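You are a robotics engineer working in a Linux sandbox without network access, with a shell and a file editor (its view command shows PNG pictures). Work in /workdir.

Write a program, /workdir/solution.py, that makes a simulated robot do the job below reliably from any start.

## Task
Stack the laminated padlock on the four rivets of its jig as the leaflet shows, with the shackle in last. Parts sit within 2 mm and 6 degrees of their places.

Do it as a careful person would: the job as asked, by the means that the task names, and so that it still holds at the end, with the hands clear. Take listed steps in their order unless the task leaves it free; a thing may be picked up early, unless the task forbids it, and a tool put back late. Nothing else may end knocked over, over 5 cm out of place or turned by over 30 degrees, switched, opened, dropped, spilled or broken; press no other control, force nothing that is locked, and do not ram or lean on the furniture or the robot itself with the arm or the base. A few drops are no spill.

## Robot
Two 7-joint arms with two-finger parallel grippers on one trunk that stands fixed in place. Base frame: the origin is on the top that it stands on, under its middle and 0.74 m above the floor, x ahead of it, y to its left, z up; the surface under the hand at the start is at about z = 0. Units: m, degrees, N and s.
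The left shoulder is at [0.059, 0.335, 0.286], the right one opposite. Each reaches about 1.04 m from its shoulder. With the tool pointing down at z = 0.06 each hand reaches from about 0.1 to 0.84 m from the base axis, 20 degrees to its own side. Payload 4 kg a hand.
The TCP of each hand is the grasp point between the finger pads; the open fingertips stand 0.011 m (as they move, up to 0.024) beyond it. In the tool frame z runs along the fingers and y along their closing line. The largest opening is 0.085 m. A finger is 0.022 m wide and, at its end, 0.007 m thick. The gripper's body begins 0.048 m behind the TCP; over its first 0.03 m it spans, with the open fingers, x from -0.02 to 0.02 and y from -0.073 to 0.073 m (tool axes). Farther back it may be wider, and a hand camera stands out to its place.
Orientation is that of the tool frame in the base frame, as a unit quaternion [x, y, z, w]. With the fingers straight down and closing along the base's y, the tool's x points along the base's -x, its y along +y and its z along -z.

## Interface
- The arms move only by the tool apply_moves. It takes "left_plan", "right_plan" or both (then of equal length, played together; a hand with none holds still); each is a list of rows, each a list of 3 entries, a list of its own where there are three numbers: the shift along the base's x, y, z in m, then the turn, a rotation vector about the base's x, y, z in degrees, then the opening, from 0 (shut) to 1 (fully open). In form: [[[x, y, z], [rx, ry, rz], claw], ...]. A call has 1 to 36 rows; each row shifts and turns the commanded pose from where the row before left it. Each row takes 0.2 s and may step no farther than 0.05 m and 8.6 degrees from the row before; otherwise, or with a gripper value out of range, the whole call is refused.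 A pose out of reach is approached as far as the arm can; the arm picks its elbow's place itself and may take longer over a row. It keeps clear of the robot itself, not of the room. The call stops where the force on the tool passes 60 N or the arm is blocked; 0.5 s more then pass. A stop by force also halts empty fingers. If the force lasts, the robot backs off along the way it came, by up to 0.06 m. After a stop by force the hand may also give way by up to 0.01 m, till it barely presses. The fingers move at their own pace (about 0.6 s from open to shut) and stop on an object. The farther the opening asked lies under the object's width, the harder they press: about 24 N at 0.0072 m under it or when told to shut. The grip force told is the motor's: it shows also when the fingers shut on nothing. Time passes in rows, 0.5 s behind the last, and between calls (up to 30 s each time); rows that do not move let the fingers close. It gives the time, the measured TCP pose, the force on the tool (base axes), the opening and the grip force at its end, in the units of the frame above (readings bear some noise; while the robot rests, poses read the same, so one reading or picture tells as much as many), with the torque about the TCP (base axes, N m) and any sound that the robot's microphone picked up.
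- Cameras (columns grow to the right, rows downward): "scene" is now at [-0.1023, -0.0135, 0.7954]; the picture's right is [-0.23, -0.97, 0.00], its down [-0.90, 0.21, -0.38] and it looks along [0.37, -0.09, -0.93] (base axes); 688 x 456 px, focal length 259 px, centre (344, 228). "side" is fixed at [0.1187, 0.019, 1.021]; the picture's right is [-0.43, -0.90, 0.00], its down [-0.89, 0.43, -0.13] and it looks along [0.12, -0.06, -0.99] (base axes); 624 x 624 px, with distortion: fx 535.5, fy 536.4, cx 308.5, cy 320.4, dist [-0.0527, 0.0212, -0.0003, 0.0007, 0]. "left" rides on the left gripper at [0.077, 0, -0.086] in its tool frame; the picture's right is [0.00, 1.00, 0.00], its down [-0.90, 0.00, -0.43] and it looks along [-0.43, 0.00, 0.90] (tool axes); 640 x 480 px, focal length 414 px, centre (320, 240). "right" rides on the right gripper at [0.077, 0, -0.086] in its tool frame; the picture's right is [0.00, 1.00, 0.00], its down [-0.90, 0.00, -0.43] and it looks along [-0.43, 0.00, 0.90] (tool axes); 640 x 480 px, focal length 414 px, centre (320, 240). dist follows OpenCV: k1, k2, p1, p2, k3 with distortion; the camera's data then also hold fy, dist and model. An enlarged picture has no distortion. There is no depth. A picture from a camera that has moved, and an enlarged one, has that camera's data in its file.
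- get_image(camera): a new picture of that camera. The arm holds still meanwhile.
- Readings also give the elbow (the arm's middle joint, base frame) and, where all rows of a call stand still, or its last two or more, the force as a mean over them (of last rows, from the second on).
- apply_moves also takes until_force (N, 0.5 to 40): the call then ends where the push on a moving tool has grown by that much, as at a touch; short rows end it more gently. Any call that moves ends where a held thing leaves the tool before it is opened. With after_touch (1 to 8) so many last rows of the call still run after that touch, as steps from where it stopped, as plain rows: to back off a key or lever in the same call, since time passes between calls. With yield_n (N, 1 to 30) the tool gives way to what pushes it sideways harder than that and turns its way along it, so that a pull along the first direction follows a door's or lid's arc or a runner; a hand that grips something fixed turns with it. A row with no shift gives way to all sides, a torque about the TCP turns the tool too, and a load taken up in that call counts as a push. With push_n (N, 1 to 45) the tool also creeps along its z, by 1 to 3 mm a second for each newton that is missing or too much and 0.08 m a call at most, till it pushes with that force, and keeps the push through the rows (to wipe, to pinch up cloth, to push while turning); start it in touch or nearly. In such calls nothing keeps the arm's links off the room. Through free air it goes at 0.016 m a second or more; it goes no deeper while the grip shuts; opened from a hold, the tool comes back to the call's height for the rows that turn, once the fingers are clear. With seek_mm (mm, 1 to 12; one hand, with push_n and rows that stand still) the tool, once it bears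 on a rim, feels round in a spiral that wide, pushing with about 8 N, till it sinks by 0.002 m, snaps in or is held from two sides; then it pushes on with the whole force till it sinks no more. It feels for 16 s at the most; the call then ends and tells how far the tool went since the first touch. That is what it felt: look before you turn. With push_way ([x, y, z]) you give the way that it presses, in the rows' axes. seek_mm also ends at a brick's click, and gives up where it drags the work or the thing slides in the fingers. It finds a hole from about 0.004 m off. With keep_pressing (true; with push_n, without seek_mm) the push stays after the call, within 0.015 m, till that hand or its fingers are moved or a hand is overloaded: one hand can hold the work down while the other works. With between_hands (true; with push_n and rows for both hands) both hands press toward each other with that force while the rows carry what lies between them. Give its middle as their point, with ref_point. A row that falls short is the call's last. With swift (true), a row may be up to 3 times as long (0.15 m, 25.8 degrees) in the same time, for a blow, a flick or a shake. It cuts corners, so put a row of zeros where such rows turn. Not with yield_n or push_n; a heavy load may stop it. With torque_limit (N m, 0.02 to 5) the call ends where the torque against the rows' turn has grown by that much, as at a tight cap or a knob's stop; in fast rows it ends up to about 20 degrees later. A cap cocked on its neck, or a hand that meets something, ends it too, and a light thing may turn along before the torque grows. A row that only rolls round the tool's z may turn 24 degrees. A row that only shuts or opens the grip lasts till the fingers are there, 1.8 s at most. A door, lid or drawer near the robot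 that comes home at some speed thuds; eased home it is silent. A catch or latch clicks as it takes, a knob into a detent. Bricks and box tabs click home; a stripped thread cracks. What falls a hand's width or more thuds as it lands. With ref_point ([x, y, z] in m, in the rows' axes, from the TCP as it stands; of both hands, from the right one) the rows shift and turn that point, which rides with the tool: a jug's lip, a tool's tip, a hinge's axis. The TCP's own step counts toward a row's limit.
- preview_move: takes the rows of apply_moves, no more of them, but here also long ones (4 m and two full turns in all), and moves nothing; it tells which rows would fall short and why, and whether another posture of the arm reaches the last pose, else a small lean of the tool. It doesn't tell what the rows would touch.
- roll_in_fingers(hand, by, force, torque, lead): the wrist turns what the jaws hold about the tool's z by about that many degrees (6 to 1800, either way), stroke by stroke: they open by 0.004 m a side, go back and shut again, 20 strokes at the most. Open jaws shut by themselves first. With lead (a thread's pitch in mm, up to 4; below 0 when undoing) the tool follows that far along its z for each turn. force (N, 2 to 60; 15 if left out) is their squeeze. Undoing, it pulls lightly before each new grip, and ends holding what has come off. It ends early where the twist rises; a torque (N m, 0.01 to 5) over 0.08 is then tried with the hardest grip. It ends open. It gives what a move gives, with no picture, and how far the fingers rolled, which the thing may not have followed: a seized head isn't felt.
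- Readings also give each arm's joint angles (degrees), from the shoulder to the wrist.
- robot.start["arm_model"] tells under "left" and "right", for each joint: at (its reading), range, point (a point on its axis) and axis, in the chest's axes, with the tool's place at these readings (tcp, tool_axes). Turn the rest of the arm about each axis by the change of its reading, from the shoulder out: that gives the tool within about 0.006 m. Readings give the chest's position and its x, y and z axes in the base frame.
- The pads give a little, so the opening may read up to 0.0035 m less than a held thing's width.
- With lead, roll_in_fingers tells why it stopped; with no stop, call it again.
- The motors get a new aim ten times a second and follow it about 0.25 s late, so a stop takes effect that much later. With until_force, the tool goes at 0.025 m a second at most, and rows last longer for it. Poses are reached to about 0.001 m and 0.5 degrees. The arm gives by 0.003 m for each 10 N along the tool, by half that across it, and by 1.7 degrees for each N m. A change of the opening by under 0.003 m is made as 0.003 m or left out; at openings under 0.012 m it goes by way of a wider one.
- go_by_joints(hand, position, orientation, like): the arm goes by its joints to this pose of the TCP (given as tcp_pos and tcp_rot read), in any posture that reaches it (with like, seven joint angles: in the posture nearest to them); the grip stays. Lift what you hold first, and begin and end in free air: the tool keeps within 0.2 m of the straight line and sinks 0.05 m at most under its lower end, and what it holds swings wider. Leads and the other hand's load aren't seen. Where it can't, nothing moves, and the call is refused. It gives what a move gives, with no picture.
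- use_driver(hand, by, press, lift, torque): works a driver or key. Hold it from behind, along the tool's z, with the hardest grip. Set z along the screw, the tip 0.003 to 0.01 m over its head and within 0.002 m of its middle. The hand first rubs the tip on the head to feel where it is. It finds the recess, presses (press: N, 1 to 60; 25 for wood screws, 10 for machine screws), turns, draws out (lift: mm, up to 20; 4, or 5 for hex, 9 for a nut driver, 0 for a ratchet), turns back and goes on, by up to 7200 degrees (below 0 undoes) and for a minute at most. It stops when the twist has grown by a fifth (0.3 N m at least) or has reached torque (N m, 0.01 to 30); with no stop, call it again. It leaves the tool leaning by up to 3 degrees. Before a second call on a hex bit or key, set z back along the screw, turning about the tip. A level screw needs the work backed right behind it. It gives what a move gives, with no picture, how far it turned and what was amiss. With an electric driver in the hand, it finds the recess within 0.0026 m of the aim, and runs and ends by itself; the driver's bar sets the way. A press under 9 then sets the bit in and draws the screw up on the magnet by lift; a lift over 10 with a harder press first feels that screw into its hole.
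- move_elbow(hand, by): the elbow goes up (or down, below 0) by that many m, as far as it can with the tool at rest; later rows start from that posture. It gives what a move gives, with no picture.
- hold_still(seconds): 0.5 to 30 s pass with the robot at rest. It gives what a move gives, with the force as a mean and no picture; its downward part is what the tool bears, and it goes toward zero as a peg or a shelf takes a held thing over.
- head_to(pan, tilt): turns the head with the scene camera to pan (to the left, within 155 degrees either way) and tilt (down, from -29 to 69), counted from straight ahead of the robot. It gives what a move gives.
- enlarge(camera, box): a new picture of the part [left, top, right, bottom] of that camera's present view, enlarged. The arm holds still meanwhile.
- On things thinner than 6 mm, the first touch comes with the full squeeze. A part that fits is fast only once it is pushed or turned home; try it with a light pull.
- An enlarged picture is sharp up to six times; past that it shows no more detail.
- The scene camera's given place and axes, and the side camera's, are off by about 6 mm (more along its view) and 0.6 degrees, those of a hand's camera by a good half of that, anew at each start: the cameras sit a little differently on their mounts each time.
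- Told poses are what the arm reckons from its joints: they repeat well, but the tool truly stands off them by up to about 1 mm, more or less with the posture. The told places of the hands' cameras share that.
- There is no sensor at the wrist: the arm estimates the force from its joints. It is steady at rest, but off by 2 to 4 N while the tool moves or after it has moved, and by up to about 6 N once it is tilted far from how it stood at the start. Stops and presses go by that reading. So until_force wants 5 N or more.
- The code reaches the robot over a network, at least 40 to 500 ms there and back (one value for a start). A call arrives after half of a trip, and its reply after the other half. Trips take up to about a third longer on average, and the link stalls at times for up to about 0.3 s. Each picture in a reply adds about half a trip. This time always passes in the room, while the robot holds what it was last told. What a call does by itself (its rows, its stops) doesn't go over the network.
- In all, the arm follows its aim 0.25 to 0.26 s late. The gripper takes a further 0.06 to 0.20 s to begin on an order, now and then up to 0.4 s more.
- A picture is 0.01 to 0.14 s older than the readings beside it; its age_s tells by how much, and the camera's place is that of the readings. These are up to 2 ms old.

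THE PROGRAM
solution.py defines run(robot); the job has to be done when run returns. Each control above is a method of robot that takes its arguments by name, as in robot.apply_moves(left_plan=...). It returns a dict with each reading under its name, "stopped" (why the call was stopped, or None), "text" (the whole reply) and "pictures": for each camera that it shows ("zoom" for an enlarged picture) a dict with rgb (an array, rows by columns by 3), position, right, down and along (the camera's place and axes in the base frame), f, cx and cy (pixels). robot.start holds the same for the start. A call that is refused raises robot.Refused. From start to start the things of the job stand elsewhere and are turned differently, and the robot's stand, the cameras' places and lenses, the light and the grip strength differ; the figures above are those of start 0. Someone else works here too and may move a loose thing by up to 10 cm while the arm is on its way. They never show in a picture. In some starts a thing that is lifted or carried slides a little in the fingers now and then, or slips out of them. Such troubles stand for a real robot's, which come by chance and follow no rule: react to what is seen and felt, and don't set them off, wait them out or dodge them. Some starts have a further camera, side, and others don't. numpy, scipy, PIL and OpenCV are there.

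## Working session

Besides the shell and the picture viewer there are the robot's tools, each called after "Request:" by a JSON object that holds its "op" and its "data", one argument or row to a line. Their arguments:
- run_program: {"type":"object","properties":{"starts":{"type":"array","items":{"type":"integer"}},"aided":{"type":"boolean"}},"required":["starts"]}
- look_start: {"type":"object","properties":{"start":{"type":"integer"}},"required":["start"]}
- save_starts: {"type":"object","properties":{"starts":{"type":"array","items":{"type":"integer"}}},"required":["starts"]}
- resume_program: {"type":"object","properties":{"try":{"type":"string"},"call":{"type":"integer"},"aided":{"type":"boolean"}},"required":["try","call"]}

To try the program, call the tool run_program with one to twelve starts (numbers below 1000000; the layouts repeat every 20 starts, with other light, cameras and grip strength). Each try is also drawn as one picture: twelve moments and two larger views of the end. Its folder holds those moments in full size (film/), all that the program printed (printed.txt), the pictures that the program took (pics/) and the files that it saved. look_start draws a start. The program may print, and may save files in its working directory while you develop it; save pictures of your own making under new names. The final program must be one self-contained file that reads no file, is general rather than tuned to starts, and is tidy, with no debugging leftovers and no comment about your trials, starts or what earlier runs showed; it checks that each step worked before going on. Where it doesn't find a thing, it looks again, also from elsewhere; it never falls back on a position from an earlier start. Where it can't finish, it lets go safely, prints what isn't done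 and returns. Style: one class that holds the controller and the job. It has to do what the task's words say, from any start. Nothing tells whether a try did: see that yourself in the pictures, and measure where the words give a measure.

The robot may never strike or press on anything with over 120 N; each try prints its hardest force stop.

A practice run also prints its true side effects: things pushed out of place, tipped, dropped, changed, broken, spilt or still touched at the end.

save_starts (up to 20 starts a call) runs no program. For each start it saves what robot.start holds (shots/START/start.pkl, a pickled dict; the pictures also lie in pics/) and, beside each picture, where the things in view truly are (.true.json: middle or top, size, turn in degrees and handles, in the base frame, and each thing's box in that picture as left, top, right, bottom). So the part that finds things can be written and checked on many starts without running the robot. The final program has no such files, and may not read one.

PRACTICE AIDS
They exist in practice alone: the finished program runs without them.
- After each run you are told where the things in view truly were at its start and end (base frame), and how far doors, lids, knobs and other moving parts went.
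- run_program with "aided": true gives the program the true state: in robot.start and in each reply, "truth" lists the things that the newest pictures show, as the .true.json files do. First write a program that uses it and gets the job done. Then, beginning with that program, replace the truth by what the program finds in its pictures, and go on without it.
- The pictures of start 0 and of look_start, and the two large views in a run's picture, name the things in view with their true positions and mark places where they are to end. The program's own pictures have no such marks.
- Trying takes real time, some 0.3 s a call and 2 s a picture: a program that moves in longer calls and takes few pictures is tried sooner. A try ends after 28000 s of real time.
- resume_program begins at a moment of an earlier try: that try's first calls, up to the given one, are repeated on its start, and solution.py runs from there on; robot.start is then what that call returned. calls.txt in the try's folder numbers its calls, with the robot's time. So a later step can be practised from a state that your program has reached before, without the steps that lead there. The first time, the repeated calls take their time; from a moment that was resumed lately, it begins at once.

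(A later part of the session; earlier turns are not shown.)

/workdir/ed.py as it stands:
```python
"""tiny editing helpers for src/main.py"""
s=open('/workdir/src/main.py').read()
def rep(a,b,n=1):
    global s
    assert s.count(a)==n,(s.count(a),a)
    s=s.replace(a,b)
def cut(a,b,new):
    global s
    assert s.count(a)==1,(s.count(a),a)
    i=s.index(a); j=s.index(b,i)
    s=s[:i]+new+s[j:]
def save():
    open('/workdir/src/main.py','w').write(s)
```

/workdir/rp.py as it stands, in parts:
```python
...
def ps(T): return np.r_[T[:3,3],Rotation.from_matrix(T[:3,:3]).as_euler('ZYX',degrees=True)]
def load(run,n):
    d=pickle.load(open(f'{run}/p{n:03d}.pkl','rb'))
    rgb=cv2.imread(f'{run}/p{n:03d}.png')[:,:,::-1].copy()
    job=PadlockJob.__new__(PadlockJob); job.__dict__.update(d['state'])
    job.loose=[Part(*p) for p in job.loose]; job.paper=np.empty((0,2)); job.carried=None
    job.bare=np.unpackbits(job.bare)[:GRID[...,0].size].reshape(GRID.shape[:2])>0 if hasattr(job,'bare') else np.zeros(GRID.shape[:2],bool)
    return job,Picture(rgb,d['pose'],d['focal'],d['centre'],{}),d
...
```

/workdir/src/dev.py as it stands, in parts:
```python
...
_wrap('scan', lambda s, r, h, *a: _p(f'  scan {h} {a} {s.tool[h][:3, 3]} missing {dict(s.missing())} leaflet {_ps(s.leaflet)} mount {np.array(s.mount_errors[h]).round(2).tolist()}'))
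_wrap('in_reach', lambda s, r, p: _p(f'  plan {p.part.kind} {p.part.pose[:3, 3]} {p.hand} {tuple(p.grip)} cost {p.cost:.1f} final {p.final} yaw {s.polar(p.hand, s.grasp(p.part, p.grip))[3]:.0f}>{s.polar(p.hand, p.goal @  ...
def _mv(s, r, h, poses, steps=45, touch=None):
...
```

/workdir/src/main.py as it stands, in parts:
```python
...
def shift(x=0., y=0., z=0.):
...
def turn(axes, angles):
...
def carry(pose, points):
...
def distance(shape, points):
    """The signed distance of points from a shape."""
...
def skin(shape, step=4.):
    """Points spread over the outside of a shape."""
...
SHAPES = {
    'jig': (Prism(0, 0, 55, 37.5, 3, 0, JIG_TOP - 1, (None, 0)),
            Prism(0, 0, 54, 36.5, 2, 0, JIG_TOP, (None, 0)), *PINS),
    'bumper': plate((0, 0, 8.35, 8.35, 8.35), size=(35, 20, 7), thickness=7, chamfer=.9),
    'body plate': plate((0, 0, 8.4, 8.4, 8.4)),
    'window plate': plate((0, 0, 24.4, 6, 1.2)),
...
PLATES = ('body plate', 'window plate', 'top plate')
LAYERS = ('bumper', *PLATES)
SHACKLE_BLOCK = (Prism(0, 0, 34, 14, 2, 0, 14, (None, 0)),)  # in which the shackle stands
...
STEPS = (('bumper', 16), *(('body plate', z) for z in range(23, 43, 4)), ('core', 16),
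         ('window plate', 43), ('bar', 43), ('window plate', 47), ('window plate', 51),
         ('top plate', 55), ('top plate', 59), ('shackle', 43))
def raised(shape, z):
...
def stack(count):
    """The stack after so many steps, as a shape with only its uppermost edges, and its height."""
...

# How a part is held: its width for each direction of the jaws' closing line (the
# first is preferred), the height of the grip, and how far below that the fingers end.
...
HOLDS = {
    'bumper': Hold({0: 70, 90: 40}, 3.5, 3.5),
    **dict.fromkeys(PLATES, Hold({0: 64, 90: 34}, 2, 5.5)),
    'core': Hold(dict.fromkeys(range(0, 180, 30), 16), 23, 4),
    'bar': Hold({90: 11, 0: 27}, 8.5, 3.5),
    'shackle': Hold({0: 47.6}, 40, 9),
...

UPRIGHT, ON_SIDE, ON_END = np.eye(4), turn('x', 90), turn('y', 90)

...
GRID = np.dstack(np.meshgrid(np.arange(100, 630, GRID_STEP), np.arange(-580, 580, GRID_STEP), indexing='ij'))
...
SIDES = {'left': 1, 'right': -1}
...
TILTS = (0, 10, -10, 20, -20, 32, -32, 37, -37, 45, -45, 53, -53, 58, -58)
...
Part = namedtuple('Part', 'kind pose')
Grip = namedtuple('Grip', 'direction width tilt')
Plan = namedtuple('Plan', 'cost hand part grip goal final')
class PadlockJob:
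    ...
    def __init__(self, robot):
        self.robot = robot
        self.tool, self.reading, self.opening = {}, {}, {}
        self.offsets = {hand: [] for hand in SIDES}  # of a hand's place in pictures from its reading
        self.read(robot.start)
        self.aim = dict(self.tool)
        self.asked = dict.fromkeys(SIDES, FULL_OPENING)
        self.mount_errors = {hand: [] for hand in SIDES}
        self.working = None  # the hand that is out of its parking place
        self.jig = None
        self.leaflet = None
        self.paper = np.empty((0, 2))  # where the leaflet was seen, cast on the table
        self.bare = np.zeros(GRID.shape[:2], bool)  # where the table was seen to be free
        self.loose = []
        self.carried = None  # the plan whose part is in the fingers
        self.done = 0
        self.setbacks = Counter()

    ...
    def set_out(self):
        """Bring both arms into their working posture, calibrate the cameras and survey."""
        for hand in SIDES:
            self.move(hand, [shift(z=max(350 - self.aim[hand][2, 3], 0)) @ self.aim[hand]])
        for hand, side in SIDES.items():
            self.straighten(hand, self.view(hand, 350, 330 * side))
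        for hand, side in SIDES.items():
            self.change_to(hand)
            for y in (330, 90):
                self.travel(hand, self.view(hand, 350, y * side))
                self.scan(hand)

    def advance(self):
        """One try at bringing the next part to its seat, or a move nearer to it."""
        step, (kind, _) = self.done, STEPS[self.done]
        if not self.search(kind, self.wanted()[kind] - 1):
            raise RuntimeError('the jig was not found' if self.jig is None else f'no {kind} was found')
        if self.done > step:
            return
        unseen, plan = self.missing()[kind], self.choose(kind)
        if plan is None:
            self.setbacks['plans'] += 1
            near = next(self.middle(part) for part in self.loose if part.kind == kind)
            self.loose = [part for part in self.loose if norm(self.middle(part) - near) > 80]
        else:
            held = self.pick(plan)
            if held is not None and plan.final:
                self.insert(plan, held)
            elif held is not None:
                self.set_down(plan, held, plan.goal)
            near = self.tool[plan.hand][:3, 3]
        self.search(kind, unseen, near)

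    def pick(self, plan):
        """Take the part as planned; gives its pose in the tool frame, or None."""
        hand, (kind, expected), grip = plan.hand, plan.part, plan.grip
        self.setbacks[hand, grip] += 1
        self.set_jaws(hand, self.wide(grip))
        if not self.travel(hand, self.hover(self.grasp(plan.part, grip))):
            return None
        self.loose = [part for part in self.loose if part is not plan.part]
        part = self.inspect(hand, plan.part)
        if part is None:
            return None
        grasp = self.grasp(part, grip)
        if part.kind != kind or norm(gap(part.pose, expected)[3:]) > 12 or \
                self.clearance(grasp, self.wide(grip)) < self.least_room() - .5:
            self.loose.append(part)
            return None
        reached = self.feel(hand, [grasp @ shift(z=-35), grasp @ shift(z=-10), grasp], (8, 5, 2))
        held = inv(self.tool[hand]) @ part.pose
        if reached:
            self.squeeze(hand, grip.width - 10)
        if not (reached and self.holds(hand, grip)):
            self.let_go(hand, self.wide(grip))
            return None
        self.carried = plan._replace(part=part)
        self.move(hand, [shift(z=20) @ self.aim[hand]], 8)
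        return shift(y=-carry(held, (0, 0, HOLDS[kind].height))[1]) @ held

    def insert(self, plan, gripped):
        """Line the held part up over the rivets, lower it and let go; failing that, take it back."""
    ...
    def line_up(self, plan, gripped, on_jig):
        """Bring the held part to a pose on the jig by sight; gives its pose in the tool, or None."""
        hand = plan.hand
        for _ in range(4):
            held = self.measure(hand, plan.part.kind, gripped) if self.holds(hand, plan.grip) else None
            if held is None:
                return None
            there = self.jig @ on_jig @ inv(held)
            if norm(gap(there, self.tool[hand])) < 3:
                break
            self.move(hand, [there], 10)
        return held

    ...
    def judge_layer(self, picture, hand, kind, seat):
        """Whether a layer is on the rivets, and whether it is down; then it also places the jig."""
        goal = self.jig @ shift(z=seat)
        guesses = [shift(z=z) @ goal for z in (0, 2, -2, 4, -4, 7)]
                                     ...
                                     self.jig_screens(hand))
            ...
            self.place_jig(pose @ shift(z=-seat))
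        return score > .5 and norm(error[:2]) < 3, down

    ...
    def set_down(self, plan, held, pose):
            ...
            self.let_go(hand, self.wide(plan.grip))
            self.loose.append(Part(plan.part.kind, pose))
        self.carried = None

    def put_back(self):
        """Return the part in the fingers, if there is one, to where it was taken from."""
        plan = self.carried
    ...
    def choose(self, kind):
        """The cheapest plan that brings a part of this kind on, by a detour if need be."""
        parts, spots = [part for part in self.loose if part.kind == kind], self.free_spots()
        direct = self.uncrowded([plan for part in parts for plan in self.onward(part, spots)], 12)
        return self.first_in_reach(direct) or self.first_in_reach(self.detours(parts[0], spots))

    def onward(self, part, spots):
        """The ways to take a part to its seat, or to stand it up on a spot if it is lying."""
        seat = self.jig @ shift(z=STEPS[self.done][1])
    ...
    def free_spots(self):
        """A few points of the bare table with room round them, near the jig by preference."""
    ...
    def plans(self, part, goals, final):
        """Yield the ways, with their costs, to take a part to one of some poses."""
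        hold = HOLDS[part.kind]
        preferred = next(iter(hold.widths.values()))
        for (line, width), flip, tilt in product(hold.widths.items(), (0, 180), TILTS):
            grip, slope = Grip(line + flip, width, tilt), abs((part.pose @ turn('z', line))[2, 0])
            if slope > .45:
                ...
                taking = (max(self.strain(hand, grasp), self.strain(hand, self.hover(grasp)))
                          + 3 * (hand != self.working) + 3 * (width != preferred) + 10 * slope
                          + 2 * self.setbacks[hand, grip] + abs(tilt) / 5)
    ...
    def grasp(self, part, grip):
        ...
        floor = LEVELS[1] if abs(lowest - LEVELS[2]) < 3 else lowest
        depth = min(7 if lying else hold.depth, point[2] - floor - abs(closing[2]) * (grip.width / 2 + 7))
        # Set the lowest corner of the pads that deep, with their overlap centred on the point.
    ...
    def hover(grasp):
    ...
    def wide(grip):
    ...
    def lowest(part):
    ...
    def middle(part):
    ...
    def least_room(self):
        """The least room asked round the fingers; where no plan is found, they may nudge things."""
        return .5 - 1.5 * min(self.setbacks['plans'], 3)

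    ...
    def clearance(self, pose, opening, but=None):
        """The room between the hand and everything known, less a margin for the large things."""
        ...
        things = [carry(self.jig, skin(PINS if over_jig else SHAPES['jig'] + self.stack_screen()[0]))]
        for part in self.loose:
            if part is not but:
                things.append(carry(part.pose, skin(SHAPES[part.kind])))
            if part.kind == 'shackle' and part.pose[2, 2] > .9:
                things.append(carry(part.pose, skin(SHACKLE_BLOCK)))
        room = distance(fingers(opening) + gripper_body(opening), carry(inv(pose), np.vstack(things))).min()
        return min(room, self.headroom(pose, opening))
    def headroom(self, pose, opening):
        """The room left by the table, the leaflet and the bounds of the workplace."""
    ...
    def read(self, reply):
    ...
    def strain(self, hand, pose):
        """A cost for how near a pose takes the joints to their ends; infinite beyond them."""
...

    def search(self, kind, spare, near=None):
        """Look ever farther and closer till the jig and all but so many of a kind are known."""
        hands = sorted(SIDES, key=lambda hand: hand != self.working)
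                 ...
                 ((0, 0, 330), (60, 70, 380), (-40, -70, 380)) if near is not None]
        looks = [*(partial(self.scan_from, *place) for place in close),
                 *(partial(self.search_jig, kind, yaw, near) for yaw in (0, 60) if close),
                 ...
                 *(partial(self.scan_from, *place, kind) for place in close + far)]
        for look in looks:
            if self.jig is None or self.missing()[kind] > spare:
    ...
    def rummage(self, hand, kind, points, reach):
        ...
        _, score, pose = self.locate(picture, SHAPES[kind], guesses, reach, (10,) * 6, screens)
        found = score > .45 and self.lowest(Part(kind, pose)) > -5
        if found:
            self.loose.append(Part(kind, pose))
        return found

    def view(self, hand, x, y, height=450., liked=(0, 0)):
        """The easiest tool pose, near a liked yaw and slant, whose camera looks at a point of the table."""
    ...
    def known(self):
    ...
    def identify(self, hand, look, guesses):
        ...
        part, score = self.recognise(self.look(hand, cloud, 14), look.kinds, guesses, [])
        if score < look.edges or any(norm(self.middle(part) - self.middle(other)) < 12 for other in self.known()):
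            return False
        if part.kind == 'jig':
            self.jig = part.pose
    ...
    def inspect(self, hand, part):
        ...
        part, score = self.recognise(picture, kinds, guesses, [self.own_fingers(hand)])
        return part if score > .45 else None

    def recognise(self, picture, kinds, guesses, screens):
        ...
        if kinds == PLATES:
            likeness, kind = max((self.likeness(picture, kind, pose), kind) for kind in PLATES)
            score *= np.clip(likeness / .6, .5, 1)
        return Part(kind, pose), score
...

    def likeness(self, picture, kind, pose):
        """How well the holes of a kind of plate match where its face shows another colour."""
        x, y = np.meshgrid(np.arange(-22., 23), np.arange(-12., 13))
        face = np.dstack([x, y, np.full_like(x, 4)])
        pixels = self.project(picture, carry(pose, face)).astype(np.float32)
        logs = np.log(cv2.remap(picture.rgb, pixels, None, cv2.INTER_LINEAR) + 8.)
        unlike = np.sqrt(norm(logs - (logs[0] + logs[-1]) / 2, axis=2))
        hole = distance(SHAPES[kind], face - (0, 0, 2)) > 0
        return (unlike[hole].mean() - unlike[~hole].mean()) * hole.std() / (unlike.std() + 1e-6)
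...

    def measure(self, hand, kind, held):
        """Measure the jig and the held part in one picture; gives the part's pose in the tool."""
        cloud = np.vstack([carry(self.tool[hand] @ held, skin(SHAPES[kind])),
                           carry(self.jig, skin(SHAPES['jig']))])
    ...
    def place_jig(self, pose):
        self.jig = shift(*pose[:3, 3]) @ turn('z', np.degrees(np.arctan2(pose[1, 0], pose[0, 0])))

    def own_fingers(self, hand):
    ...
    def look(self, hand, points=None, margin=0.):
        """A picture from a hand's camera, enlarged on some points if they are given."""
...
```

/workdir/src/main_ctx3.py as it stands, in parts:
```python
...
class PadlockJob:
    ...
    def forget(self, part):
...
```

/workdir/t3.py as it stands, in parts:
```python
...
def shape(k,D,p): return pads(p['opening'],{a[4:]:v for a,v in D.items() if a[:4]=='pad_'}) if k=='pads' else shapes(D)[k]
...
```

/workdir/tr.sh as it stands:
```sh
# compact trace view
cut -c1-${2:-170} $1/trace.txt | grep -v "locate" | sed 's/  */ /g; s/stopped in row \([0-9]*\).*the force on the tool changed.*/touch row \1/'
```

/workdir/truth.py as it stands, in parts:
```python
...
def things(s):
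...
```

```bash
cd /workdir && for s in 205 207; do sh tr.sh runs/026_start$s 150 | grep -v "^ scan" | tac | sed '/^LOST/q' | tac | cut -c1-130 | grep -v "squeeze\|insert None\|set_down" | head -24; echo; done; sh tr.sh runs/026_start201 150 | grep -v "^ scan" | tac | sed '/^LOST/q' | tac | cut -c1-130 | grep -v "squeeze\|insert None\|set_down" | head -30; grep -h -B1 "  rummage" runs/02[3-6]*/trace.txt | grep locate | awk '{print $3,$4,$5,$6}' | sort | awk '{printf "%s; ", $0}' | cut -c1-2500
```

```text
LOST core after 5.8s, moved [-33.8 225.3 101.1], to jig [ 85.3 -109.3 145.4]
 recognise p52 core 0.78 [ 454.6 -169.8 7.9 -15.9 0. 90. ]
ADD core 16 False t=244.1 cpu=26
 recognise p54 core 0.90 [ 454.7 -169.2 7.8 -16. -0. 90. ]
ADD core 16 False t=250.3 cpu=31
 recognise p56 core 0.90 [ 454.8 -169.2 7.8 -16. -0. 90. ]
ADD core 16 False t=255.8 cpu=34
 recognise p58 core 0.90 [ 454.8 -169.3 7.8 -16. -0. 90. ]
ADD core 16 False t=261.9 cpu=39
 recognise p60 core 0.90 [ 454.8 -169.4 7.8 -16. -0. 90. ]
ADD core 16 False t=267.9 cpu=43
 recognise p62 core 0.91 [ 455.1 -169.2 7.8 -15.9 -0. 90. ]
ADD core 16 False t=273.9 cpu=48
 recognise p64 core 0.90 [ 455.1 -169.2 7.8 -16. 0. 90. ]
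ADD core 16 False t=280.8 cpu=53
 recognise p66 core 0.90 [ 454.8 -169.1 7.8 -15.9 -0. 90. ]
ADD core 16 False t=287.7 cpu=58
 recognise p68 core 0.90 [ 454.8 -169.4 7.8 -16. 0. 90. ]
ADD core 16 False t=294.8 cpu=64
 recognise p70 core 0.90 [ 454.8 -169.4 7.8 -16. 0. 90. ]
ADD core 16 False t=302.4 cpu=70
 recognise p72 core 0.90 [ 454.9 -169.3 7.8 -15.9 -0. 90. ]
ADD core 16 False t=309.3 cpu=75
 recognise p74 core 0.90 [ 454.9 -169.3 7.8 -16. -0. 90. ]

LOST shackle after 4.1s, moved [ 0.4 32. 83.2], to jig [ 37.8 -164.1 144.7]
 recognise p80 shackle 0.28 [ 403.8 -277.8 17. 11.9 0. -0. ]
 recognise p81 shackle 0.27 [ 413.3 -276.1 9. 13.9 0. -0. ]
 recognise p82 shackle 0.28 [ 400.3 -277.1 17. 11.3 0. 0. ]
 recognise p83 shackle 0.27 [ 391.5 -256.2 -0. 2.4 -0. -0. ]
 recognise p84 shackle 0.49 [ 378.8 -284.5 13.7 101.9 0. 90. ]
ADD shackle 43 False t=518.7 cpu=44
 plan shackle [ 378.8 -284.5 13.7] right (180, 47.6, -10) cost 31.7 final False yaw -168>-33 ok True
 recognise p85 shackle 0.47 [ 380. -282.3 4.7 99.9 0. 90. ]
 move right t=533.5 SHORT [ 0.1 -0.6 6.6 -0.3 -0. -0.3] F [-1.7, -0.6, 3.4] w 58.4 touch row 15
 move right t=534.8 SHORT [-0.4 0.5 6.6 -0. -0.3 0.1] F [-2.4, -0.3, 1.6] w 58.4 touch row 3
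 pick None w 58.4 jig [336.5 -79.5 0.2 89.7 0. 0. ]
 recognise p87 shackle 0.26 [ 406.3 -269.3 9. 5.2 -0. 0. ]
 recognise p88 shackle 0.31 [ 411.9 -284.7 17. 9.7 -0. -0. ]
 recognise p89 shackle 0.23 [ 391.2 -270. 0. 5.3 -0. 0. ]
 recognise p90 shackle 0.16 [ 434.1 -293.5 9. 99. -0. -0. ]
 recognise p91 shackle 0.44 [ 379.6 -281.6 4.7 98. -0. 90. ]
 recognise p93 shackle 0.29 [ 419.8 -274.6 9. 10.4 -0. 0. ]
 recognise p94 shackle 0.30 [ 420.4 -273.5 9. 9.9 -0. 0. ]
 recognise p95 shackle 0.24 [ 417. -276.8 -0. 14.8 0. -0. ]
 recognise p96 shackle 0.15 [ 431.1 -273.7 17. 175.4 0. -0. ]
 recognise p97 shackle 0.77 [ 384.9 -280.7 26.8 97.3 -0.3 113.3]
ADD shackle 43 False t=547.1 cpu=49
 recognise p99 shackle 0.29 [ 406. -269.3 9. 5.4 -0. 0. ]

LOST core after 7.1s, moved [-80.6 273.1 92.6], to jig [ -0.1 -0.9 148.1]
 confirm False
 rummage p120 True [287.6 -22.5 34.6 157.9 -0. 0.2]
ADD core 16 False t=945.6 cpu=330
 plan core [287.6 -22.5 34.6] left (30, 16, 0) cost 0.9 final True yaw 98>90 ok True
 recognise p121 core 0.92 [287.1 -22.7 36.3 152.9 -0.2 0. ]
 move left t=984.0 ok [ 0.3 0.2 -0.6 0.3 0.2 0.1] F [1.4, -0.5, 1.1] w 27.0 
 pick [ 0.4 -0.1 43.1 120.1 -0.3 -179.8] w 16.0 jig [281.6 -30.7 -3.5 89.7 0. 0. ]
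 measure [ 0.2 -0.1 43.9 120.1 -0.2 179.9] w 16.0 jig [284.4 -30. -3.2 89.9 0. 0. ]
 measure [ 0.2 -0. 44. 120.1 -0.2 179.9] w 16.0 jig [283.2 -30.7 -3.5 90. 0. 0. ]
 move left t=995.9 SHORT [ 0.6 -0.2 17.9 -0.1 -0. -0.2] F [-0.3, 0.8, 0.2] w 16.0 touch row 16
 move left t=998.6 ok [-0.6 0. 0.2 -0.1 -0.4 0.3] F [2.5, 1.1, -0.2] w 16.0 
 lower True
 move left t=1013.3 ok [ 0.2 -0.5 4.4 -0. -0.2 -0. ] F [-0.6, 2.4, 10.8] w 0.0 
 tamp None
 confirm False
 move left t=1048.0 SHORT [ 0.6 -0.5 6.4 -0.1 0. 0.2] F [0.2, -0.4, 2.0] w 0.0 touch row 19
 tamp None
 confirm False
 rummage p132 True [282. -30.6 15.9 90. -0.2 1.6]
ADD core 16 False t=1051.7 cpu=359
 plan core [282. -30.6 15.9] left (90, 16, 0) cost 1.1 final True yaw 90>90 ok True
 recognise p133 core 0.69 [283.3 -30.8 17. 85. -0. 0. ]
 move left t=1089.3 ok [ 0.6 0.3 -0. 0. 0.2 -0.2] F [0.6, -0.3, 1.7] w 27.0 
 pick [ 0.3 -0.1 43.7 179.8 0. 179.8] w 16.0 jig [284. -30.3 -6.6 89.9 0. 0. ]
 measure [ -0.2 -0. 44.4 179.8 0.2 179.8] w 16.0 jig [283.5 -30.6 -6.6 90.7 0. 0. ]
 move left t=1100.5 ok [-0.4 -0. 3. 0.2 -0.3 0. ] F [0.5, 0.9, 7.2] w 16.0 
 lower True
 move left t=1115.8 SHORT [ 0.6 -0.9 8. -0.6 0.1 -0.1] F [0.9, 1.1, 3.5] w 0.0 touch row 19
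 tamp None
bar 0.74/52 [286.4 -31.; body plate 0.49/41 [302.6; body plate 0.49/41 [305.3; body plate 0.51/45 [259.6; body plate 0.55/60 [303.6; body plate 0.58/69 [303.2; body plate 0.61/79 [304.7; body plate 0.67/94 [263.5; bumper 0.69/162 [267.5 -49.7; bumper 0.69/163 [270. -49.7; bumper 0.70/167 [267.6 -49.8; bumper 0.70/167 [268.4 -49.9; bumper 0.70/168 [273.4 -50.2; bumper 0.70/170 [272.9 -50.1; bumper 0.71/170 [268.7 -49.6; bumper 0.71/171 [ 311.4; bumper 0.71/171 [269.4 -49.9; bumper 0.72/174 [267.6 -49.6; bumper 0.72/177 [ 319.5; bumper 0.72/179 [ 312.7; bumper 0.72/186 [ 316.4; bumper 0.73/179 [ 312.2; bumper 0.73/180 [273.3 -50.3; bumper 0.73/181 [ 312.1; bumper 0.73/182 [ 317.1; bumper 0.73/182 [ 317.6; bumper 0.73/184 [ 316.4; bumper 0.73/190 [ 319.; bumper 0.74/185 [ 317.9; bumper 0.74/185 [271. -49.5; bumper 0.74/186 [ 317.3; bumper 0.74/188 [ 315.6; bumper 0.74/193 [ 319.1; bumper 0.75/188 [271.6 -49.8; bumper 0.75/188 [272.2 -49.7; bumper 0.75/193 [ 316.1; bumper 0.76/195 [271.9 -49.9; bumper 0.77/198 [272.7 -49.9; core 0.53/15 [405.6 -29.8; core 0.53/19 [281.7 -30.9; core 0.54/19 [279.6 -30.9; core 0.54/20 [279.4 -27.6; core 0.55/24 [282. -30.6; core 0.56/19 [388.1 -30.3; core 0.56/22 [281. -31.9; core 0.56/22 [281.3 -31.7; core 0.57/23 [281.2 -32.3; core 0.59/25 [281.9 -30.8; core 0.72/47 [287.6 -22.5; 
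```

```bash
cd /workdir && cat > /tmp/z.py <<'E'
import glob,re,sys,numpy as np
np.set_printoptions(precision=1,suppress=True,linewidth=220)
for run in sorted(glob.glob('runs/025*')+glob.glob('runs/023*')):
    L=open(run+'/trace.txt').read().splitlines(); out=[]
    for i,l in enumerate(L):
        if l.startswith('  plan'): hand='L' if ' left ' in l else 'R'; yaw=re.search(r'>(-?\d+)',l)[1]
        if l.startswith('ADD') and 'True' in l and ('plate' in l or 'bumper' in l):
            seat=int(l.split()[-4]); j=i
            while 'locate' not in L[j]: j-=1
            z=float(re.search(r'\[([^\]]*)\]',L[j])[1].split()[2])-seat
            out.append(f'{hand}{l.split()[1][0]}{abs(int(yaw))//45}:{z:+.1f}')
    print(run[5:],' '.join(out))
E
python3 /tmp/z.py
```

```text
023_start12 Lb4:-0.2 Lb4:-0.6 Lb4:-1.3 Rb4:-0.7 Rb4:-0.8 Rb4:-0.7 Rw4:+0.2 Lw4:+0.0 Lw0:-0.3 Rt4:-0.1 Rt4:-0.5
023_start17 Lb4:-0.6 Lb4:-1.1 Lb4:-1.1 Lb4:-1.5 Lb4:-1.2 Rb3:-0.8 Rw0:+0.0 Rw0:+0.2 Rw4:+0.0 Rt4:-0.1 Rt4:-0.6
023_start19 Lb4:-0.3 Lb4:-0.4 Lb4:+0.1 Rb4:-1.0 Rb4:-1.3 Rb4:-1.1 Rw0:+0.0 Lw4:-0.2 Rw4:-0.2 Rt4:-0.5 Rt4:-0.3
023_start20 Lb4:-0.2 Lb4:-0.8 Lb4:-0.3 Lb4:-0.5 Lb4:-0.8 Rb4:-0.4 Lw0:+0.0 Rw0:+1.3 Rw0:+0.8 Rt0:+0.4 Rt0:+0.6
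023_start21 Lb4:+0.1 Lb0:+0.1 Rb0:+0.4 Rb0:+0.4 Rb0:-0.4 Rb4:-0.1 Rw0:+0.7 Lw0:+0.3 Lw0:+0.5 Rt4:+0.5 Rt4:+0.2
023_start6 Lb4:+0.5 Lb4:-0.2 Lb4:-0.2 Lb3:-0.5 Lb3:-0.7 Rb4:-0.7 Lw0:+0.7 Lw4:+0.9 Lw3:+0.8 Lt4:+0.5 Rt4:+0.2
025_start102 Lb4:-0.2 Lb4:-0.5 Lb4:-0.8 Lb4:-0.6 Rb3:-1.0 Rb4:-0.9 Rw0:+0.2 Lw0:-0.1 Rw4:+0.2 Rt4:+0.0 Rt4:-0.3
025_start103 Lb4:+0.1 Lb4:-0.7 Lb4:-0.4 Rb3:-0.3 Rb3:-0.3 Rb3:-0.4 Lw0:+0.2 Lw4:+0.2 Rw4:+1.0 Rt4:+0.7 Rt4:+0.3
025_start104 Rb0:+0.2 Rb0:+0.3 Rb0:-0.2 Rb0:-0.2 Rb0:-0.2 Rb0:-0.3 Lw4:-0.1 Lw4:-0.1 Rw4:+0.3 Rt4:+0.4 Lt4:-0.8
025_start105 Lb4:-0.8 Lb4:-0.8 Lb4:-0.3 Lb4:-1.1 Lb4:-1.3 Rb4:-1.7 Rw3:-0.3 Lw0:-0.2 Lw0:-0.6 Lt0:-0.4 Lt4:-0.9
025_start107 Lb4:+1.0 Lb4:+1.1 Lb4:+0.1 Lb4:+0.3 Lb4:+0.7 Rb4:-0.2 Lw4:+1.5 Lw4:+1.3 Lw4:+1.6 Lt4:+0.9 Rt4:-0.1
025_start108 Lb4:+0.8 Lb4:+0.7 Lb4:-0.1 Rb3:-0.4 Rb3:-0.6 Rb4:-0.8 Rw0:+0.2 Lw4:+1.2 Lw4:+1.5 Lt4:+0.7 Rt4:-0.3
025_start109 Lb4:-0.4 Lb4:-0.8 Rb4:-1.1 Rb4:-0.9 Rb0:-0.9 Rb4:-0.8 Rw0:-0.6 Lw0:-0.6 Rw4:-0.2 Rt4:-0.3 Rt4:-1.0
025_start110 Lb4:-0.6 Lb4:-1.4 Lb4:-1.5 Lb4:-1.4 Rb4:-0.4 Rb4:-0.7 Rw0:+1.4 Lw3:-0.3 Rw0:+0.4 Rt0:+0.2 Rt0:+0.2
025_start111 Lb4:-0.6 Lb4:-1.1 Lb4:-0.9 Lb4:-1.0 Rb4:-1.1 Rb4:-1.0 Rw4:+0.1 Lw0:-0.6 Lw0:-0.3 Rt4:-0.4 Rt4:-0.4
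025_start113 Lb4:-0.5 Lb4:-0.5 Lb4:-0.2 Rb4:+0.4 Rb4:-1.2 Rb4:-0.9 Rw4:-0.5 Lw0:+0.0 Lw0:-0.2 Rt4:-0.6 Rt4:-0.5
025_start114 Lb4:-0.1 Lb0:-0.7 Lb0:-0.4 Lb4:-0.7 Rb4:-1.2 Rb4:-1.0 Rw0:-0.2 Lw0:-0.5 Rw4:-0.2 Rt4:-0.1 Rt4:-0.7
025_start115 Lb4:-0.4 Lb4:-1.0 Lb4:-0.6 Lb4:-1.4 Lb4:-1.1 Rb3:-1.1 Rw3:+0.2 Rw0:-0.1 Lw4:-0.3 Lt4:-0.6 Rt3:-0.5
```

```bash
cd /workdir && cp src/main.py src/main_ctx5b.py && cat > /tmp/e.py <<'E'
import sys; sys.path.insert(0,'/workdir')
from ed import *
cut("# How a part is held:","UPRIGHT, ON_SIDE",'''# Where a part can be pinched: the point, the jaws' closing line, the width there, how far
# below the point the fingers end, and a cost. The dearest are kept for parts that lie awkwardly.
Pinch = namedtuple('Pinch', 'point line width depth cost')
X, Y, Z = (1, 0, 0), (0, 1, 0), (0, 0, 1)
AWKWARD = 6


def layer_pinches(length, width, z, depth):
    return (Pinch((0, 0, z), X, length, depth, 0), Pinch((0, 0, z), Y, width, depth, 3),
            *(Pinch((0, y, z), X, length, depth, AWKWARD) for y in (-13, 13)),
            *(Pinch((x, 0, z), Y, width, depth, AWKWARD) for x in (-18, 18)))


PINCHES = {
    'bumper': layer_pinches(70, 40, 3.5, 3.5),
    **dict.fromkeys(PLATES, layer_pinches(64, 34, 2, 5.5)),
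    'core': (*(Pinch((0, 0, 23), tuple(turn('z', angle)[:3, 0]), 16, 4, 0) for angle in range(0, 180, 30)),
             Pinch((0, 0, 17), Z, 34, 7, AWKWARD)),
    'bar': (Pinch((0, 0, 8.5), Y, 11, 3.5, 0), Pinch((0, 0, 8.5), X, 27, 3.5, 3),
            Pinch((0, 0, 6), Z, 12, 3.5, AWKWARD)),
    'shackle': (Pinch((0, 0, 40), X, 47.6, 9, 0), Pinch((0, 0, 67.4), Z, 9.4, 9, AWKWARD),
                *(Pinch((x, 0, 40), X, 9.4, 9, AWKWARD) for x in (-19.1, 19.1))),
}

''')
rep("Grip = namedtuple('Grip', 'direction width tilt')","Grip = namedtuple('Grip', Pinch._fields + ('side', 'tilt'))")
rep("-carry(held, (0, 0, HOLDS[kind].height))[1]","-carry(held, grip.point)[1]")
cut("        hold = HOLDS[part.kind]\n        preferred","            for hand in SIDES:\n                taking",'''        for pinch, side, tilt in product(PINCHES[part.kind], (1, -1), TILTS):
            grip, slope = Grip(*pinch, side, tilt), abs(part.pose[2, :3] @ pinch.line)
            if slope > .45 or (pinch.cost == AWKWARD and self.setbacks['tries'] < 2):
                continue
            grasp, ends = self.grasp(part, grip), goals
            if final and part.kind == 'core':  # it is round: only the fingers need be square
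                line = np.degrees(np.arctan2(pinch.line[1], pinch.line[0]))
                ends = [goal @ turn('z', angle - line) for goal in goals for angle in (0, 90)]
''')
rep("3 * (width != preferred)","pinch.cost")
rep("""        hold = HOLDS[part.kind]
        point = carry(part.pose, (0, 0, hold.height))
        closing = (part.pose @ turn('z', grip.direction))[:3, 0]
""","""        point, closing = carry(part.pose, grip.point), grip.side * part.pose[:3, :3] @ grip.line
""")
rep("7 if lying else hold.depth","7 if lying else grip.depth")
rep("held = self.measure(hand, plan.part.kind, gripped) if","held = self.measure(plan, gripped) if")
rep('''    def measure(self, hand, kind, held):
        """Measure the jig and the held part in one picture; gives the part's pose in the tool."""
''','''    def measure(self, plan, held):
        """Measure the jig and the held part in one picture; gives the part's pose in the tool."""
        hand, kind = plan.hand, plan.part.kind
''')
rep("carry(held, (0, 0, HOLDS[kind].height))","carry(held, plan.grip.point)")
rep(".5 - 1.5 * min(self.setbacks['plans'], 3)",".5 - 1.5 * np.clip(self.setbacks['plans'] - 1, 0, 3)")
rep("""        self.jig = shift(*pose[:3, 3]) @ turn('z', np.degrees(np.arctan2(pose[1, 0], pose[0, 0])))
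""","""        \"\"\"Note where the jig is, minding that it stands flat on the table.\"\"\"
        yaw = np.degrees(np.arctan2(pose[1, 0], pose[0, 0]))
        self.jig = shift(*pose[:2, 3], np.clip(pose[2, 3], -1.6, 1.6)) @ turn('z', yaw)
""")
rep("return score > .5 and norm(error[:2]) < 3, down","return score > .5 and norm(error[:2]) < 3 and error[2] > 0, down")
# forgetting what lies where a part fell
rep("""            near = next(self.middle(part) for part in self.loose if part.kind == kind)
            self.loose = [part for part in self.loose if norm(self.middle(part) - near) > 80]
""","""            near = next(self.middle(part) for part in self.loose if part.kind == kind)
            self.forget(near)
""")
rep("""            self.loose.append(Part(plan.part.kind, pose))
        self.carried = None
""","""            self.loose.append(Part(plan.part.kind, pose))
        else:  # it has fallen, maybe on other parts
            self.forget(self.tool[hand][:3, 3])
        self.carried = None
""")
rep("""    def search(self, kind, spare, near=None):
""","""    def forget(self, near):
        self.loose = [part for part in self.loose if norm((self.middle(part) - near)[:2]) > 75]

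    def search(self, kind, spare, near=None):
""")
cut("        looks = [*(partial(self.scan_from, *place) for place in close),","        for look in looks:","""        by_jig = close and self.jig is not None and norm(near[:2] - self.jig[:2, 3]) < 110
        looks = [*(partial(self.scan_from, *place) for place in close),
                 *(partial(self.search_jig, kind, yaw, near) for yaw in (0, 60) if by_jig),
                 *(partial(self.scan_from, *place, kind) for place in close),
                 *(partial(self.scan_from, *place) for place in far),
                 *(partial(self.search_jig, kind, yaw, near) for yaw in (30, 90)),
                 lambda: self.loose.clear(),
                 *(partial(self.scan_from, *place, kind) for place in close + far)]
""")
rep("""        found = score > .45 and self.lowest(Part(kind, pose)) > -5
        if found:
            self.loose.append(Part(kind, pose))
        return found
""","""        part = Part(kind, pose)
        found = score > .5 and self.may_lie(part) and (kind not in PLATES or self.likeness(picture, part) > .4)
        if found:
            self.loose.append(part)
        return found

    def may_lie(self, part):
        \"\"\"Whether a part could lie like this: neither in the table nor in the jig or its stack.\"\"\"
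        if self.lowest(part) < -5 or self.jig is None or part.kind == 'jig':
            return self.lowest(part) >= -5
        points = carry(inv(self.jig) @ part.pose, skin(SHAPES[part.kind]))
        layers = [raised(SHAPES[kind], seat)[0] for kind, seat in STEPS[:self.done] if kind in LAYERS]
        return np.mean(distance((*SHAPES['jig'][:2], *layers), points) < -1.2) < .12
""")
rep("""            likeness, kind = max((self.likeness(picture, kind, pose), kind) for kind in PLATES)
""","""            likeness, kind = max((self.likeness(picture, Part(kind, pose)), kind) for kind in PLATES)
""")
rep('''    def likeness(self, picture, kind, pose):
        """How well the holes of a kind of plate match where its face shows another colour."""
        x, y = np.meshgrid(np.arange(-22., 23), np.arange(-12., 13))
        face = np.dstack([x, y, np.full_like(x, 4)])
''','''    def likeness(self, picture, part):
        """How well the holes of a plate match where its face shows another colour."""
        (kind, pose), (x, y) = part, np.meshgrid(np.arange(-22., 23), np.arange(-12., 13))
        face = np.dstack([x, y, np.full_like(x, np.clip(carry(inv(pose), picture.pose[:3, 3])[2], 0, 4))])
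''')
rep("hole = distance(SHAPES[kind], face - (0, 0, 2)) > 0","hole = distance(SHAPES[kind], np.dstack([x, y, np.full_like(x, 2)])) > 0")
rep("        return part if score > .45 else None","        return part if score > .45 and self.may_lie(part) else None")
rep("""        if score < look.edges or any(norm(self.middle(part) - self.middle(other)) < 12 for other in self.known()):
            return False
""","""        known = any(norm(self.middle(part) - self.middle(other)) < 12 for other in self.known())
        if score < look.edges or known or not self.may_lie(part):
            return False
        if part.kind == 'shackle' and part.pose[2, 2] > .9:
            self.block = part.pose
""")
rep("""        for part in self.loose:
            if part is not but:
                things.append(carry(part.pose, skin(SHAPES[part.kind])))
            if part.kind == 'shackle' and part.pose[2, 2] > .9:
                things.append(carry(part.pose, skin(SHACKLE_BLOCK)))
""","""        things += [carry(part.pose, skin(SHAPES[part.kind])) for part in self.loose if part is not but]
        if self.block is not None:
            things.append(carry(self.block, skin(SHACKLE_BLOCK)))
""")
rep("""        self.leaflet = None
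""","""        self.block = None
        self.leaflet = None
""")
rep("""        parts, spots = [part for part in self.loose if part.kind == kind], self.free_spots()
""","""        parts, spots = [part for part in self.loose if part.kind == kind], self.free_spots()
        parts = [part for part in parts if not self.covered(part)] or parts
""")
rep("""    def onward(self, part, spots):
""","""    def covered(self, part):
        offsets = [self.middle(other) - self.middle(part) for other in self.loose]
        return any(norm(offset[:2]) < 40 and offset[2] > 2 for offset in offsets)

    def onward(self, part, spots):
""")
save()
E
python3 /tmp/e.py; grep -n "HOLDS\|direction" src/main.py | head; sed -i 's/{tuple(p.grip)} cost/{p.grip.point} {np.round(p.grip.line, 1) * p.grip.side} w{p.grip.width} t{p.grip.tilt} cost/' src/dev.py; sed -i 's/job.paper=np.empty((0,2)); job.carried=None/job.paper=np.empty((0,2)); job.carried=None; job.__dict__.setdefault("block",None)/' rp.py
cat > /tmp/p.py <<'E'
import sys,time; sys.path.insert(0,'/workdir')
from rp import *
def test(run,n,kind):
    job,pic,d=load(run,n)
    for k in range(n,0,-1):
        s=pickle.load(open(f'{run}/p{k:03d}.pkl','rb'))['state']
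        if 'bare' in s: job.bare=np.unpackbits(s['bare'])[:GRID[...,0].size].reshape(GRID.shape[:2])>0; break
    return job
for run,n,kind,pose in (('runs/026_start200',45,'bumper',shift(319.1,-104.3,15.2)@turn('ZYX',(90.3,0,0))),('runs/026_start205',55,'core',shift(454.7,-169.2,7.8)@turn('ZYX',(-16,0,90))),('runs/026_start207',98,'shackle',shift(384.9,-280.7,26.8)@turn('ZYX',(97.3,-.3,113.3)))):
    job=test(run,n,kind); job.loose=[p for p in job.loose if p.kind!=kind]+[Part(kind,pose)]; job.setbacks['tries']=2
    job.first_in_reach=lambda plans: plans[:3] or None
    t=time.time(); r=job.choose(kind); print(kind,job.may_lie(job.loose[-1]),f'{time.time()-t:.1f}s')
    for p in r or []: print('   ',round(p.cost,1),p.hand,p.grip,p.final,ps(p.goal))
E
python3 /tmp/p.py
```

```text
1290:        """Where edge points fall in a picture, the directions across them, and their lengths."""
1308:        """How strong an edge of the given direction is at each pixel, against the grain."""
bumper False 0.4s
    8.9 left Grip(point=(18, 0, 3.5), line=(0, 1, 0), width=40, depth=3.5, cost=6, side=1, tilt=0) True [332.91 -79.93  16.93  89.98   0.     0.  ]
    10.9 left Grip(point=(0, 13, 3.5), line=(1, 0, 0), width=70, depth=3.5, cost=6, side=1, tilt=10) True [332.91 -79.93  16.93  89.98   0.     0.  ]
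    11.5 right Grip(point=(18, 0, 3.5), line=(0, 1, 0), width=40, depth=3.5, cost=6, side=-1, tilt=0) True [332.91 -79.93  16.93  89.98   0.     0.  ]
core True 3.2s
shackle True 3.6s
```

```bash
cd /workdir && cat > /tmp/e.py <<'E'
import sys; sys.path.insert(0,'/workdir')
from ed import *
cut("        if self.lowest(part) < -5 or self.jig is None","    def view(","""        if self.jig is not None and part.kind != 'jig':
            middle = self.middle(Part(part.kind, UPRIGHT))
            inner = carry(inv(self.jig) @ part.pose, middle + (skin(SHAPES[part.kind]) - middle) * (.8, .8, .2))
            if np.mean(distance(SHAPES['jig'][:2] + stack(self.done)[0], inner) < -.3) > .3:
                return False
        return self.lowest(part) > -5

""")
save()
E
python3 /tmp/e.py; cat >> /tmp/p.py <<'E'
    if not r:
        part=job.loose[-1]; spots=job.free_spots(); print('spots',spots,'leaflet',ps(job.leaflet),'jig',ps(job.jig))
        seen=set()
        for pinch,side,tilt in product(PINCHES[kind],(1,-1),TILTS):
            g=Grip(*pinch,side,tilt)
            if abs(part.pose[2,:3]@pinch.line)>.45: continue
            G=job.grasp(part,g)
            if max(job.headroom(G,job.wide(g)),-99)>-10: print(pinch.point,np.round(pinch.line,1),side,tilt,'strain',[round(max(job.strain(h,G),job.strain(h,job.hover(G))),1) for h in SIDES],'head',round(job.headroom(G,job.wide(g)),1),'clear',round(job.clearance(G,job.wide(g),part),1))
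E
python3 /tmp/p.py | awk 'NR<70'
```

```text
bumper True 0.4s
    8.9 left Grip(point=(18, 0, 3.5), line=(0, 1, 0), width=40, depth=3.5, cost=6, side=1, tilt=0) True [332.91 -79.93  16.93  89.98   0.     0.  ]
    10.9 left Grip(point=(0, 13, 3.5), line=(1, 0, 0), width=70, depth=3.5, cost=6, side=1, tilt=10) True [332.91 -79.93  16.93  89.98   0.     0.  ]
    11.5 right Grip(point=(18, 0, 3.5), line=(0, 1, 0), width=40, depth=3.5, cost=6, side=-1, tilt=0) True [332.91 -79.93  16.93  89.98   0.     0.  ]
core True 3.3s
spots [array([ 242.5, -206.5]), array([188.5, -88. ]), array([ 349., -508.]), array([ 479.5, -367. ])] leaflet [467.67 -97.75   0.     4.5  -63.     0.  ] jig [ 334.28 -130.63   -0.44   89.64    0.      0.  ]
(0, 0, 17) [0 0 1] 1 -20 strain [np.float64(0.0), np.float64(3.6)] head -2.6 clear -2.6
(0, 0, 17) [0 0 1] 1 -32 strain [np.float64(1.2), np.float64(5.0)] head -3.0 clear -3.0
(0, 0, 17) [0 0 1] 1 -37 strain [np.float64(2.1), np.float64(4.9)] head -2.5 clear -2.5
(0, 0, 17) [0 0 1] 1 -45 strain [np.float64(2.9), inf] head -1.4 clear -6.1
(0, 0, 17) [0 0 1] 1 -53 strain [np.float64(2.3), inf] head -0.2 clear -22.2
(0, 0, 17) [0 0 1] 1 -58 strain [np.float64(2.1), inf] head 0.4 clear -31.4
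(0, 0, 17) [0 0 1] -1 0 strain [np.float64(0.6), np.float64(0.6)] head -5.3 clear -5.3
(0, 0, 17) [0 0 1] -1 10 strain [np.float64(0.0), np.float64(0.0)] head -4.0 clear -4.0
(0, 0, 17) [0 0 1] -1 -10 strain [np.float64(2.6), np.float64(1.9)] head -8.0 clear -8.0
(0, 0, 17) [0 0 1] -1 20 strain [np.float64(0.0), np.float64(3.6)] head -2.6 clear -7.1
(0, 0, 17) [0 0 1] -1 32 strain [np.float64(1.2), inf] head -3.0 clear -25.6
(0, 0, 17) [0 0 1] -1 37 strain [np.float64(2.1), inf] head -3.3 clear -26.2
shackle True 3.8s
spots [array([238., -79.]), array([ 337. , -428.5]), array([425.5, -19. ]), array([481., 155.])] leaflet [ 478.98 -108.92    0.     -0.5   -63.     -0.  ] jig [336.53 -79.48   0.18  89.73   0.     0.  ]
(0, 0, 40) [1 0 0] 1 0 strain [np.float64(2.2), inf] head 31.0 clear 31.0
(0, 0, 40) [1 0 0] 1 10 strain [np.float64(0.0), inf] head 31.3 clear 31.3
(0, 0, 40) [1 0 0] 1 -10 strain [inf, inf] head 28.9 clear 28.9
(0, 0, 40) [1 0 0] 1 20 strain [np.float64(0.0), inf] head 32.1 clear 32.1
(0, 0, 40) [1 0 0] 1 -20 strain [inf, inf] head 12.7 clear 12.7
(0, 0, 40) [1 0 0] 1 32 strain [np.float64(0.0), inf] head 10.0 clear 10.0
(0, 0, 40) [1 0 0] 1 37 strain [np.float64(0.1), inf] head -1.6 clear -1.6
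(0, 0, 40) [1 0 0] -1 -10 strain [np.float64(0.0), np.float64(1.6)] head 11.5 clear 11.5
(0, 0, 40) [1 0 0] -1 -20 strain [np.float64(0.0), inf] head 32.1 clear 32.1
(0, 0, 40) [1 0 0] -1 -32 strain [np.float64(0.0), inf] head 27.1 clear 27.1
(0, 0, 40) [1 0 0] -1 -37 strain [np.float64(0.1), inf] head 23.6 clear 23.6
(0, 0, 40) [1 0 0] -1 -45 strain [np.float64(0.7), inf] head 17.2 clear 17.2
(0, 0, 40) [1 0 0] -1 -53 strain [np.float64(1.1), inf] head 10.1 clear 10.1
(0, 0, 40) [1 0 0] -1 -58 strain [np.float64(1.4), inf] head 4.8 clear 4.8
(-19.1, 0, 40) [1 0 0] 1 0 strain [inf, inf] head 30.7 clear 30.7
(-19.1, 0, 40) [1 0 0] 1 10 strain [np.float64(1.5), inf] head 30.6 clear 30.6
(-19.1, 0, 40) [1 0 0] 1 -10 strain [inf, inf] head 27.4 clear 27.4
(-19.1, 0, 40) [1 0 0] 1 20 strain [np.float64(0.0), inf] head 30.9 clear 30.9
(-19.1, 0, 40) [1 0 0] 1 -20 strain [inf, inf] head 10.7 clear 10.7
(-19.1, 0, 40) [1 0 0] 1 32 strain [np.float64(0.0), inf] head 12.6 clear 12.6
(-19.1, 0, 40) [1 0 0] 1 37 strain [np.float64(0.0), inf] head 0.8 clear 0.8
(-19.1, 0, 40) [1 0 0] -1 -10 strain [np.float64(1.5), np.float64(1.6)] head 11.0 clear 11.0
(-19.1, 0, 40) [1 0 0] -1 -20 strain [np.float64(0.0), inf] head 30.9 clear 30.9
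(-19.1, 0, 40) [1 0 0] -1 -32 strain [np.float64(0.0), inf] head 25.3 clear 25.3
(-19.1, 0, 40) [1 0 0] -1 -37 strain [np.float64(0.0), inf] head 21.9 clear 21.9
(-19.1, 0, 40) [1 0 0] -1 -45 strain [np.float64(0.6), inf] head 15.7 clear 15.7
(-19.1, 0, 40) [1 0 0] -1 -53 strain [np.float64(1.1), inf] head 8.8 clear 8.8
(-19.1, 0, 40) [1 0 0] -1 -58 strain [np.float64(1.3), inf] head 4.3 clear 4.3
(19.1, 0, 40) [1 0 0] 1 0 strain [np.float64(0.6), inf] head 35.9 clear 35.9
(19.1, 0, 40) [1 0 0] 1 10 strain [np.float64(0.0), inf] head 35.7 clear 35.7
(19.1, 0, 40) [1 0 0] 1 -10 strain [inf, inf] head 32.1 clear 32.1
(19.1, 0, 40) [1 0 0] 1 20 strain [np.float64(0.0), inf] head 32.5 clear 32.5
(19.1, 0, 40) [1 0 0] 1 -20 strain [inf, inf] head 15.5 clear 15.5
(19.1, 0, 40) [1 0 0] 1 32 strain [np.float64(0.0), inf] head 12.8 clear 12.8
(19.1, 0, 40) [1 0 0] 1 37 strain [np.float64(0.2), inf] head 1.0 clear 1.0
(19.1, 0, 40) [1 0 0] -1 0 strain [np.float64(0.6), np.float64(0.0)] head -8.3 clear -8.3
(19.1, 0, 40) [1 0 0] -1 -10 strain [np.float64(0.0), np.float64(1.5)] head 15.8 clear 15.8
(19.1, 0, 40) [1 0 0] -1 -20 strain [np.float64(0.0), inf] head 32.5 clear 32.5
(19.1, 0, 40) [1 0 0] -1 -32 strain [np.float64(0.0), inf] head 25.5 clear 25.5
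(19.1, 0, 40) [1 0 0] -1 -37 strain [np.float64(0.2), inf] head 22.1 clear 22.1
(19.1, 0, 40) [1 0 0] -1 -45 strain [np.float64(0.8), inf] head 15.9 clear 15.9
(19.1, 0, 40) [1 0 0] -1 -53 strain [np.float64(1.2), inf] head 9.0 clear 9.0
(19.1, 0, 40) [1 0 0] -1 -58 strain [np.float64(1.5), inf] head 4.5 clear 4.5
```

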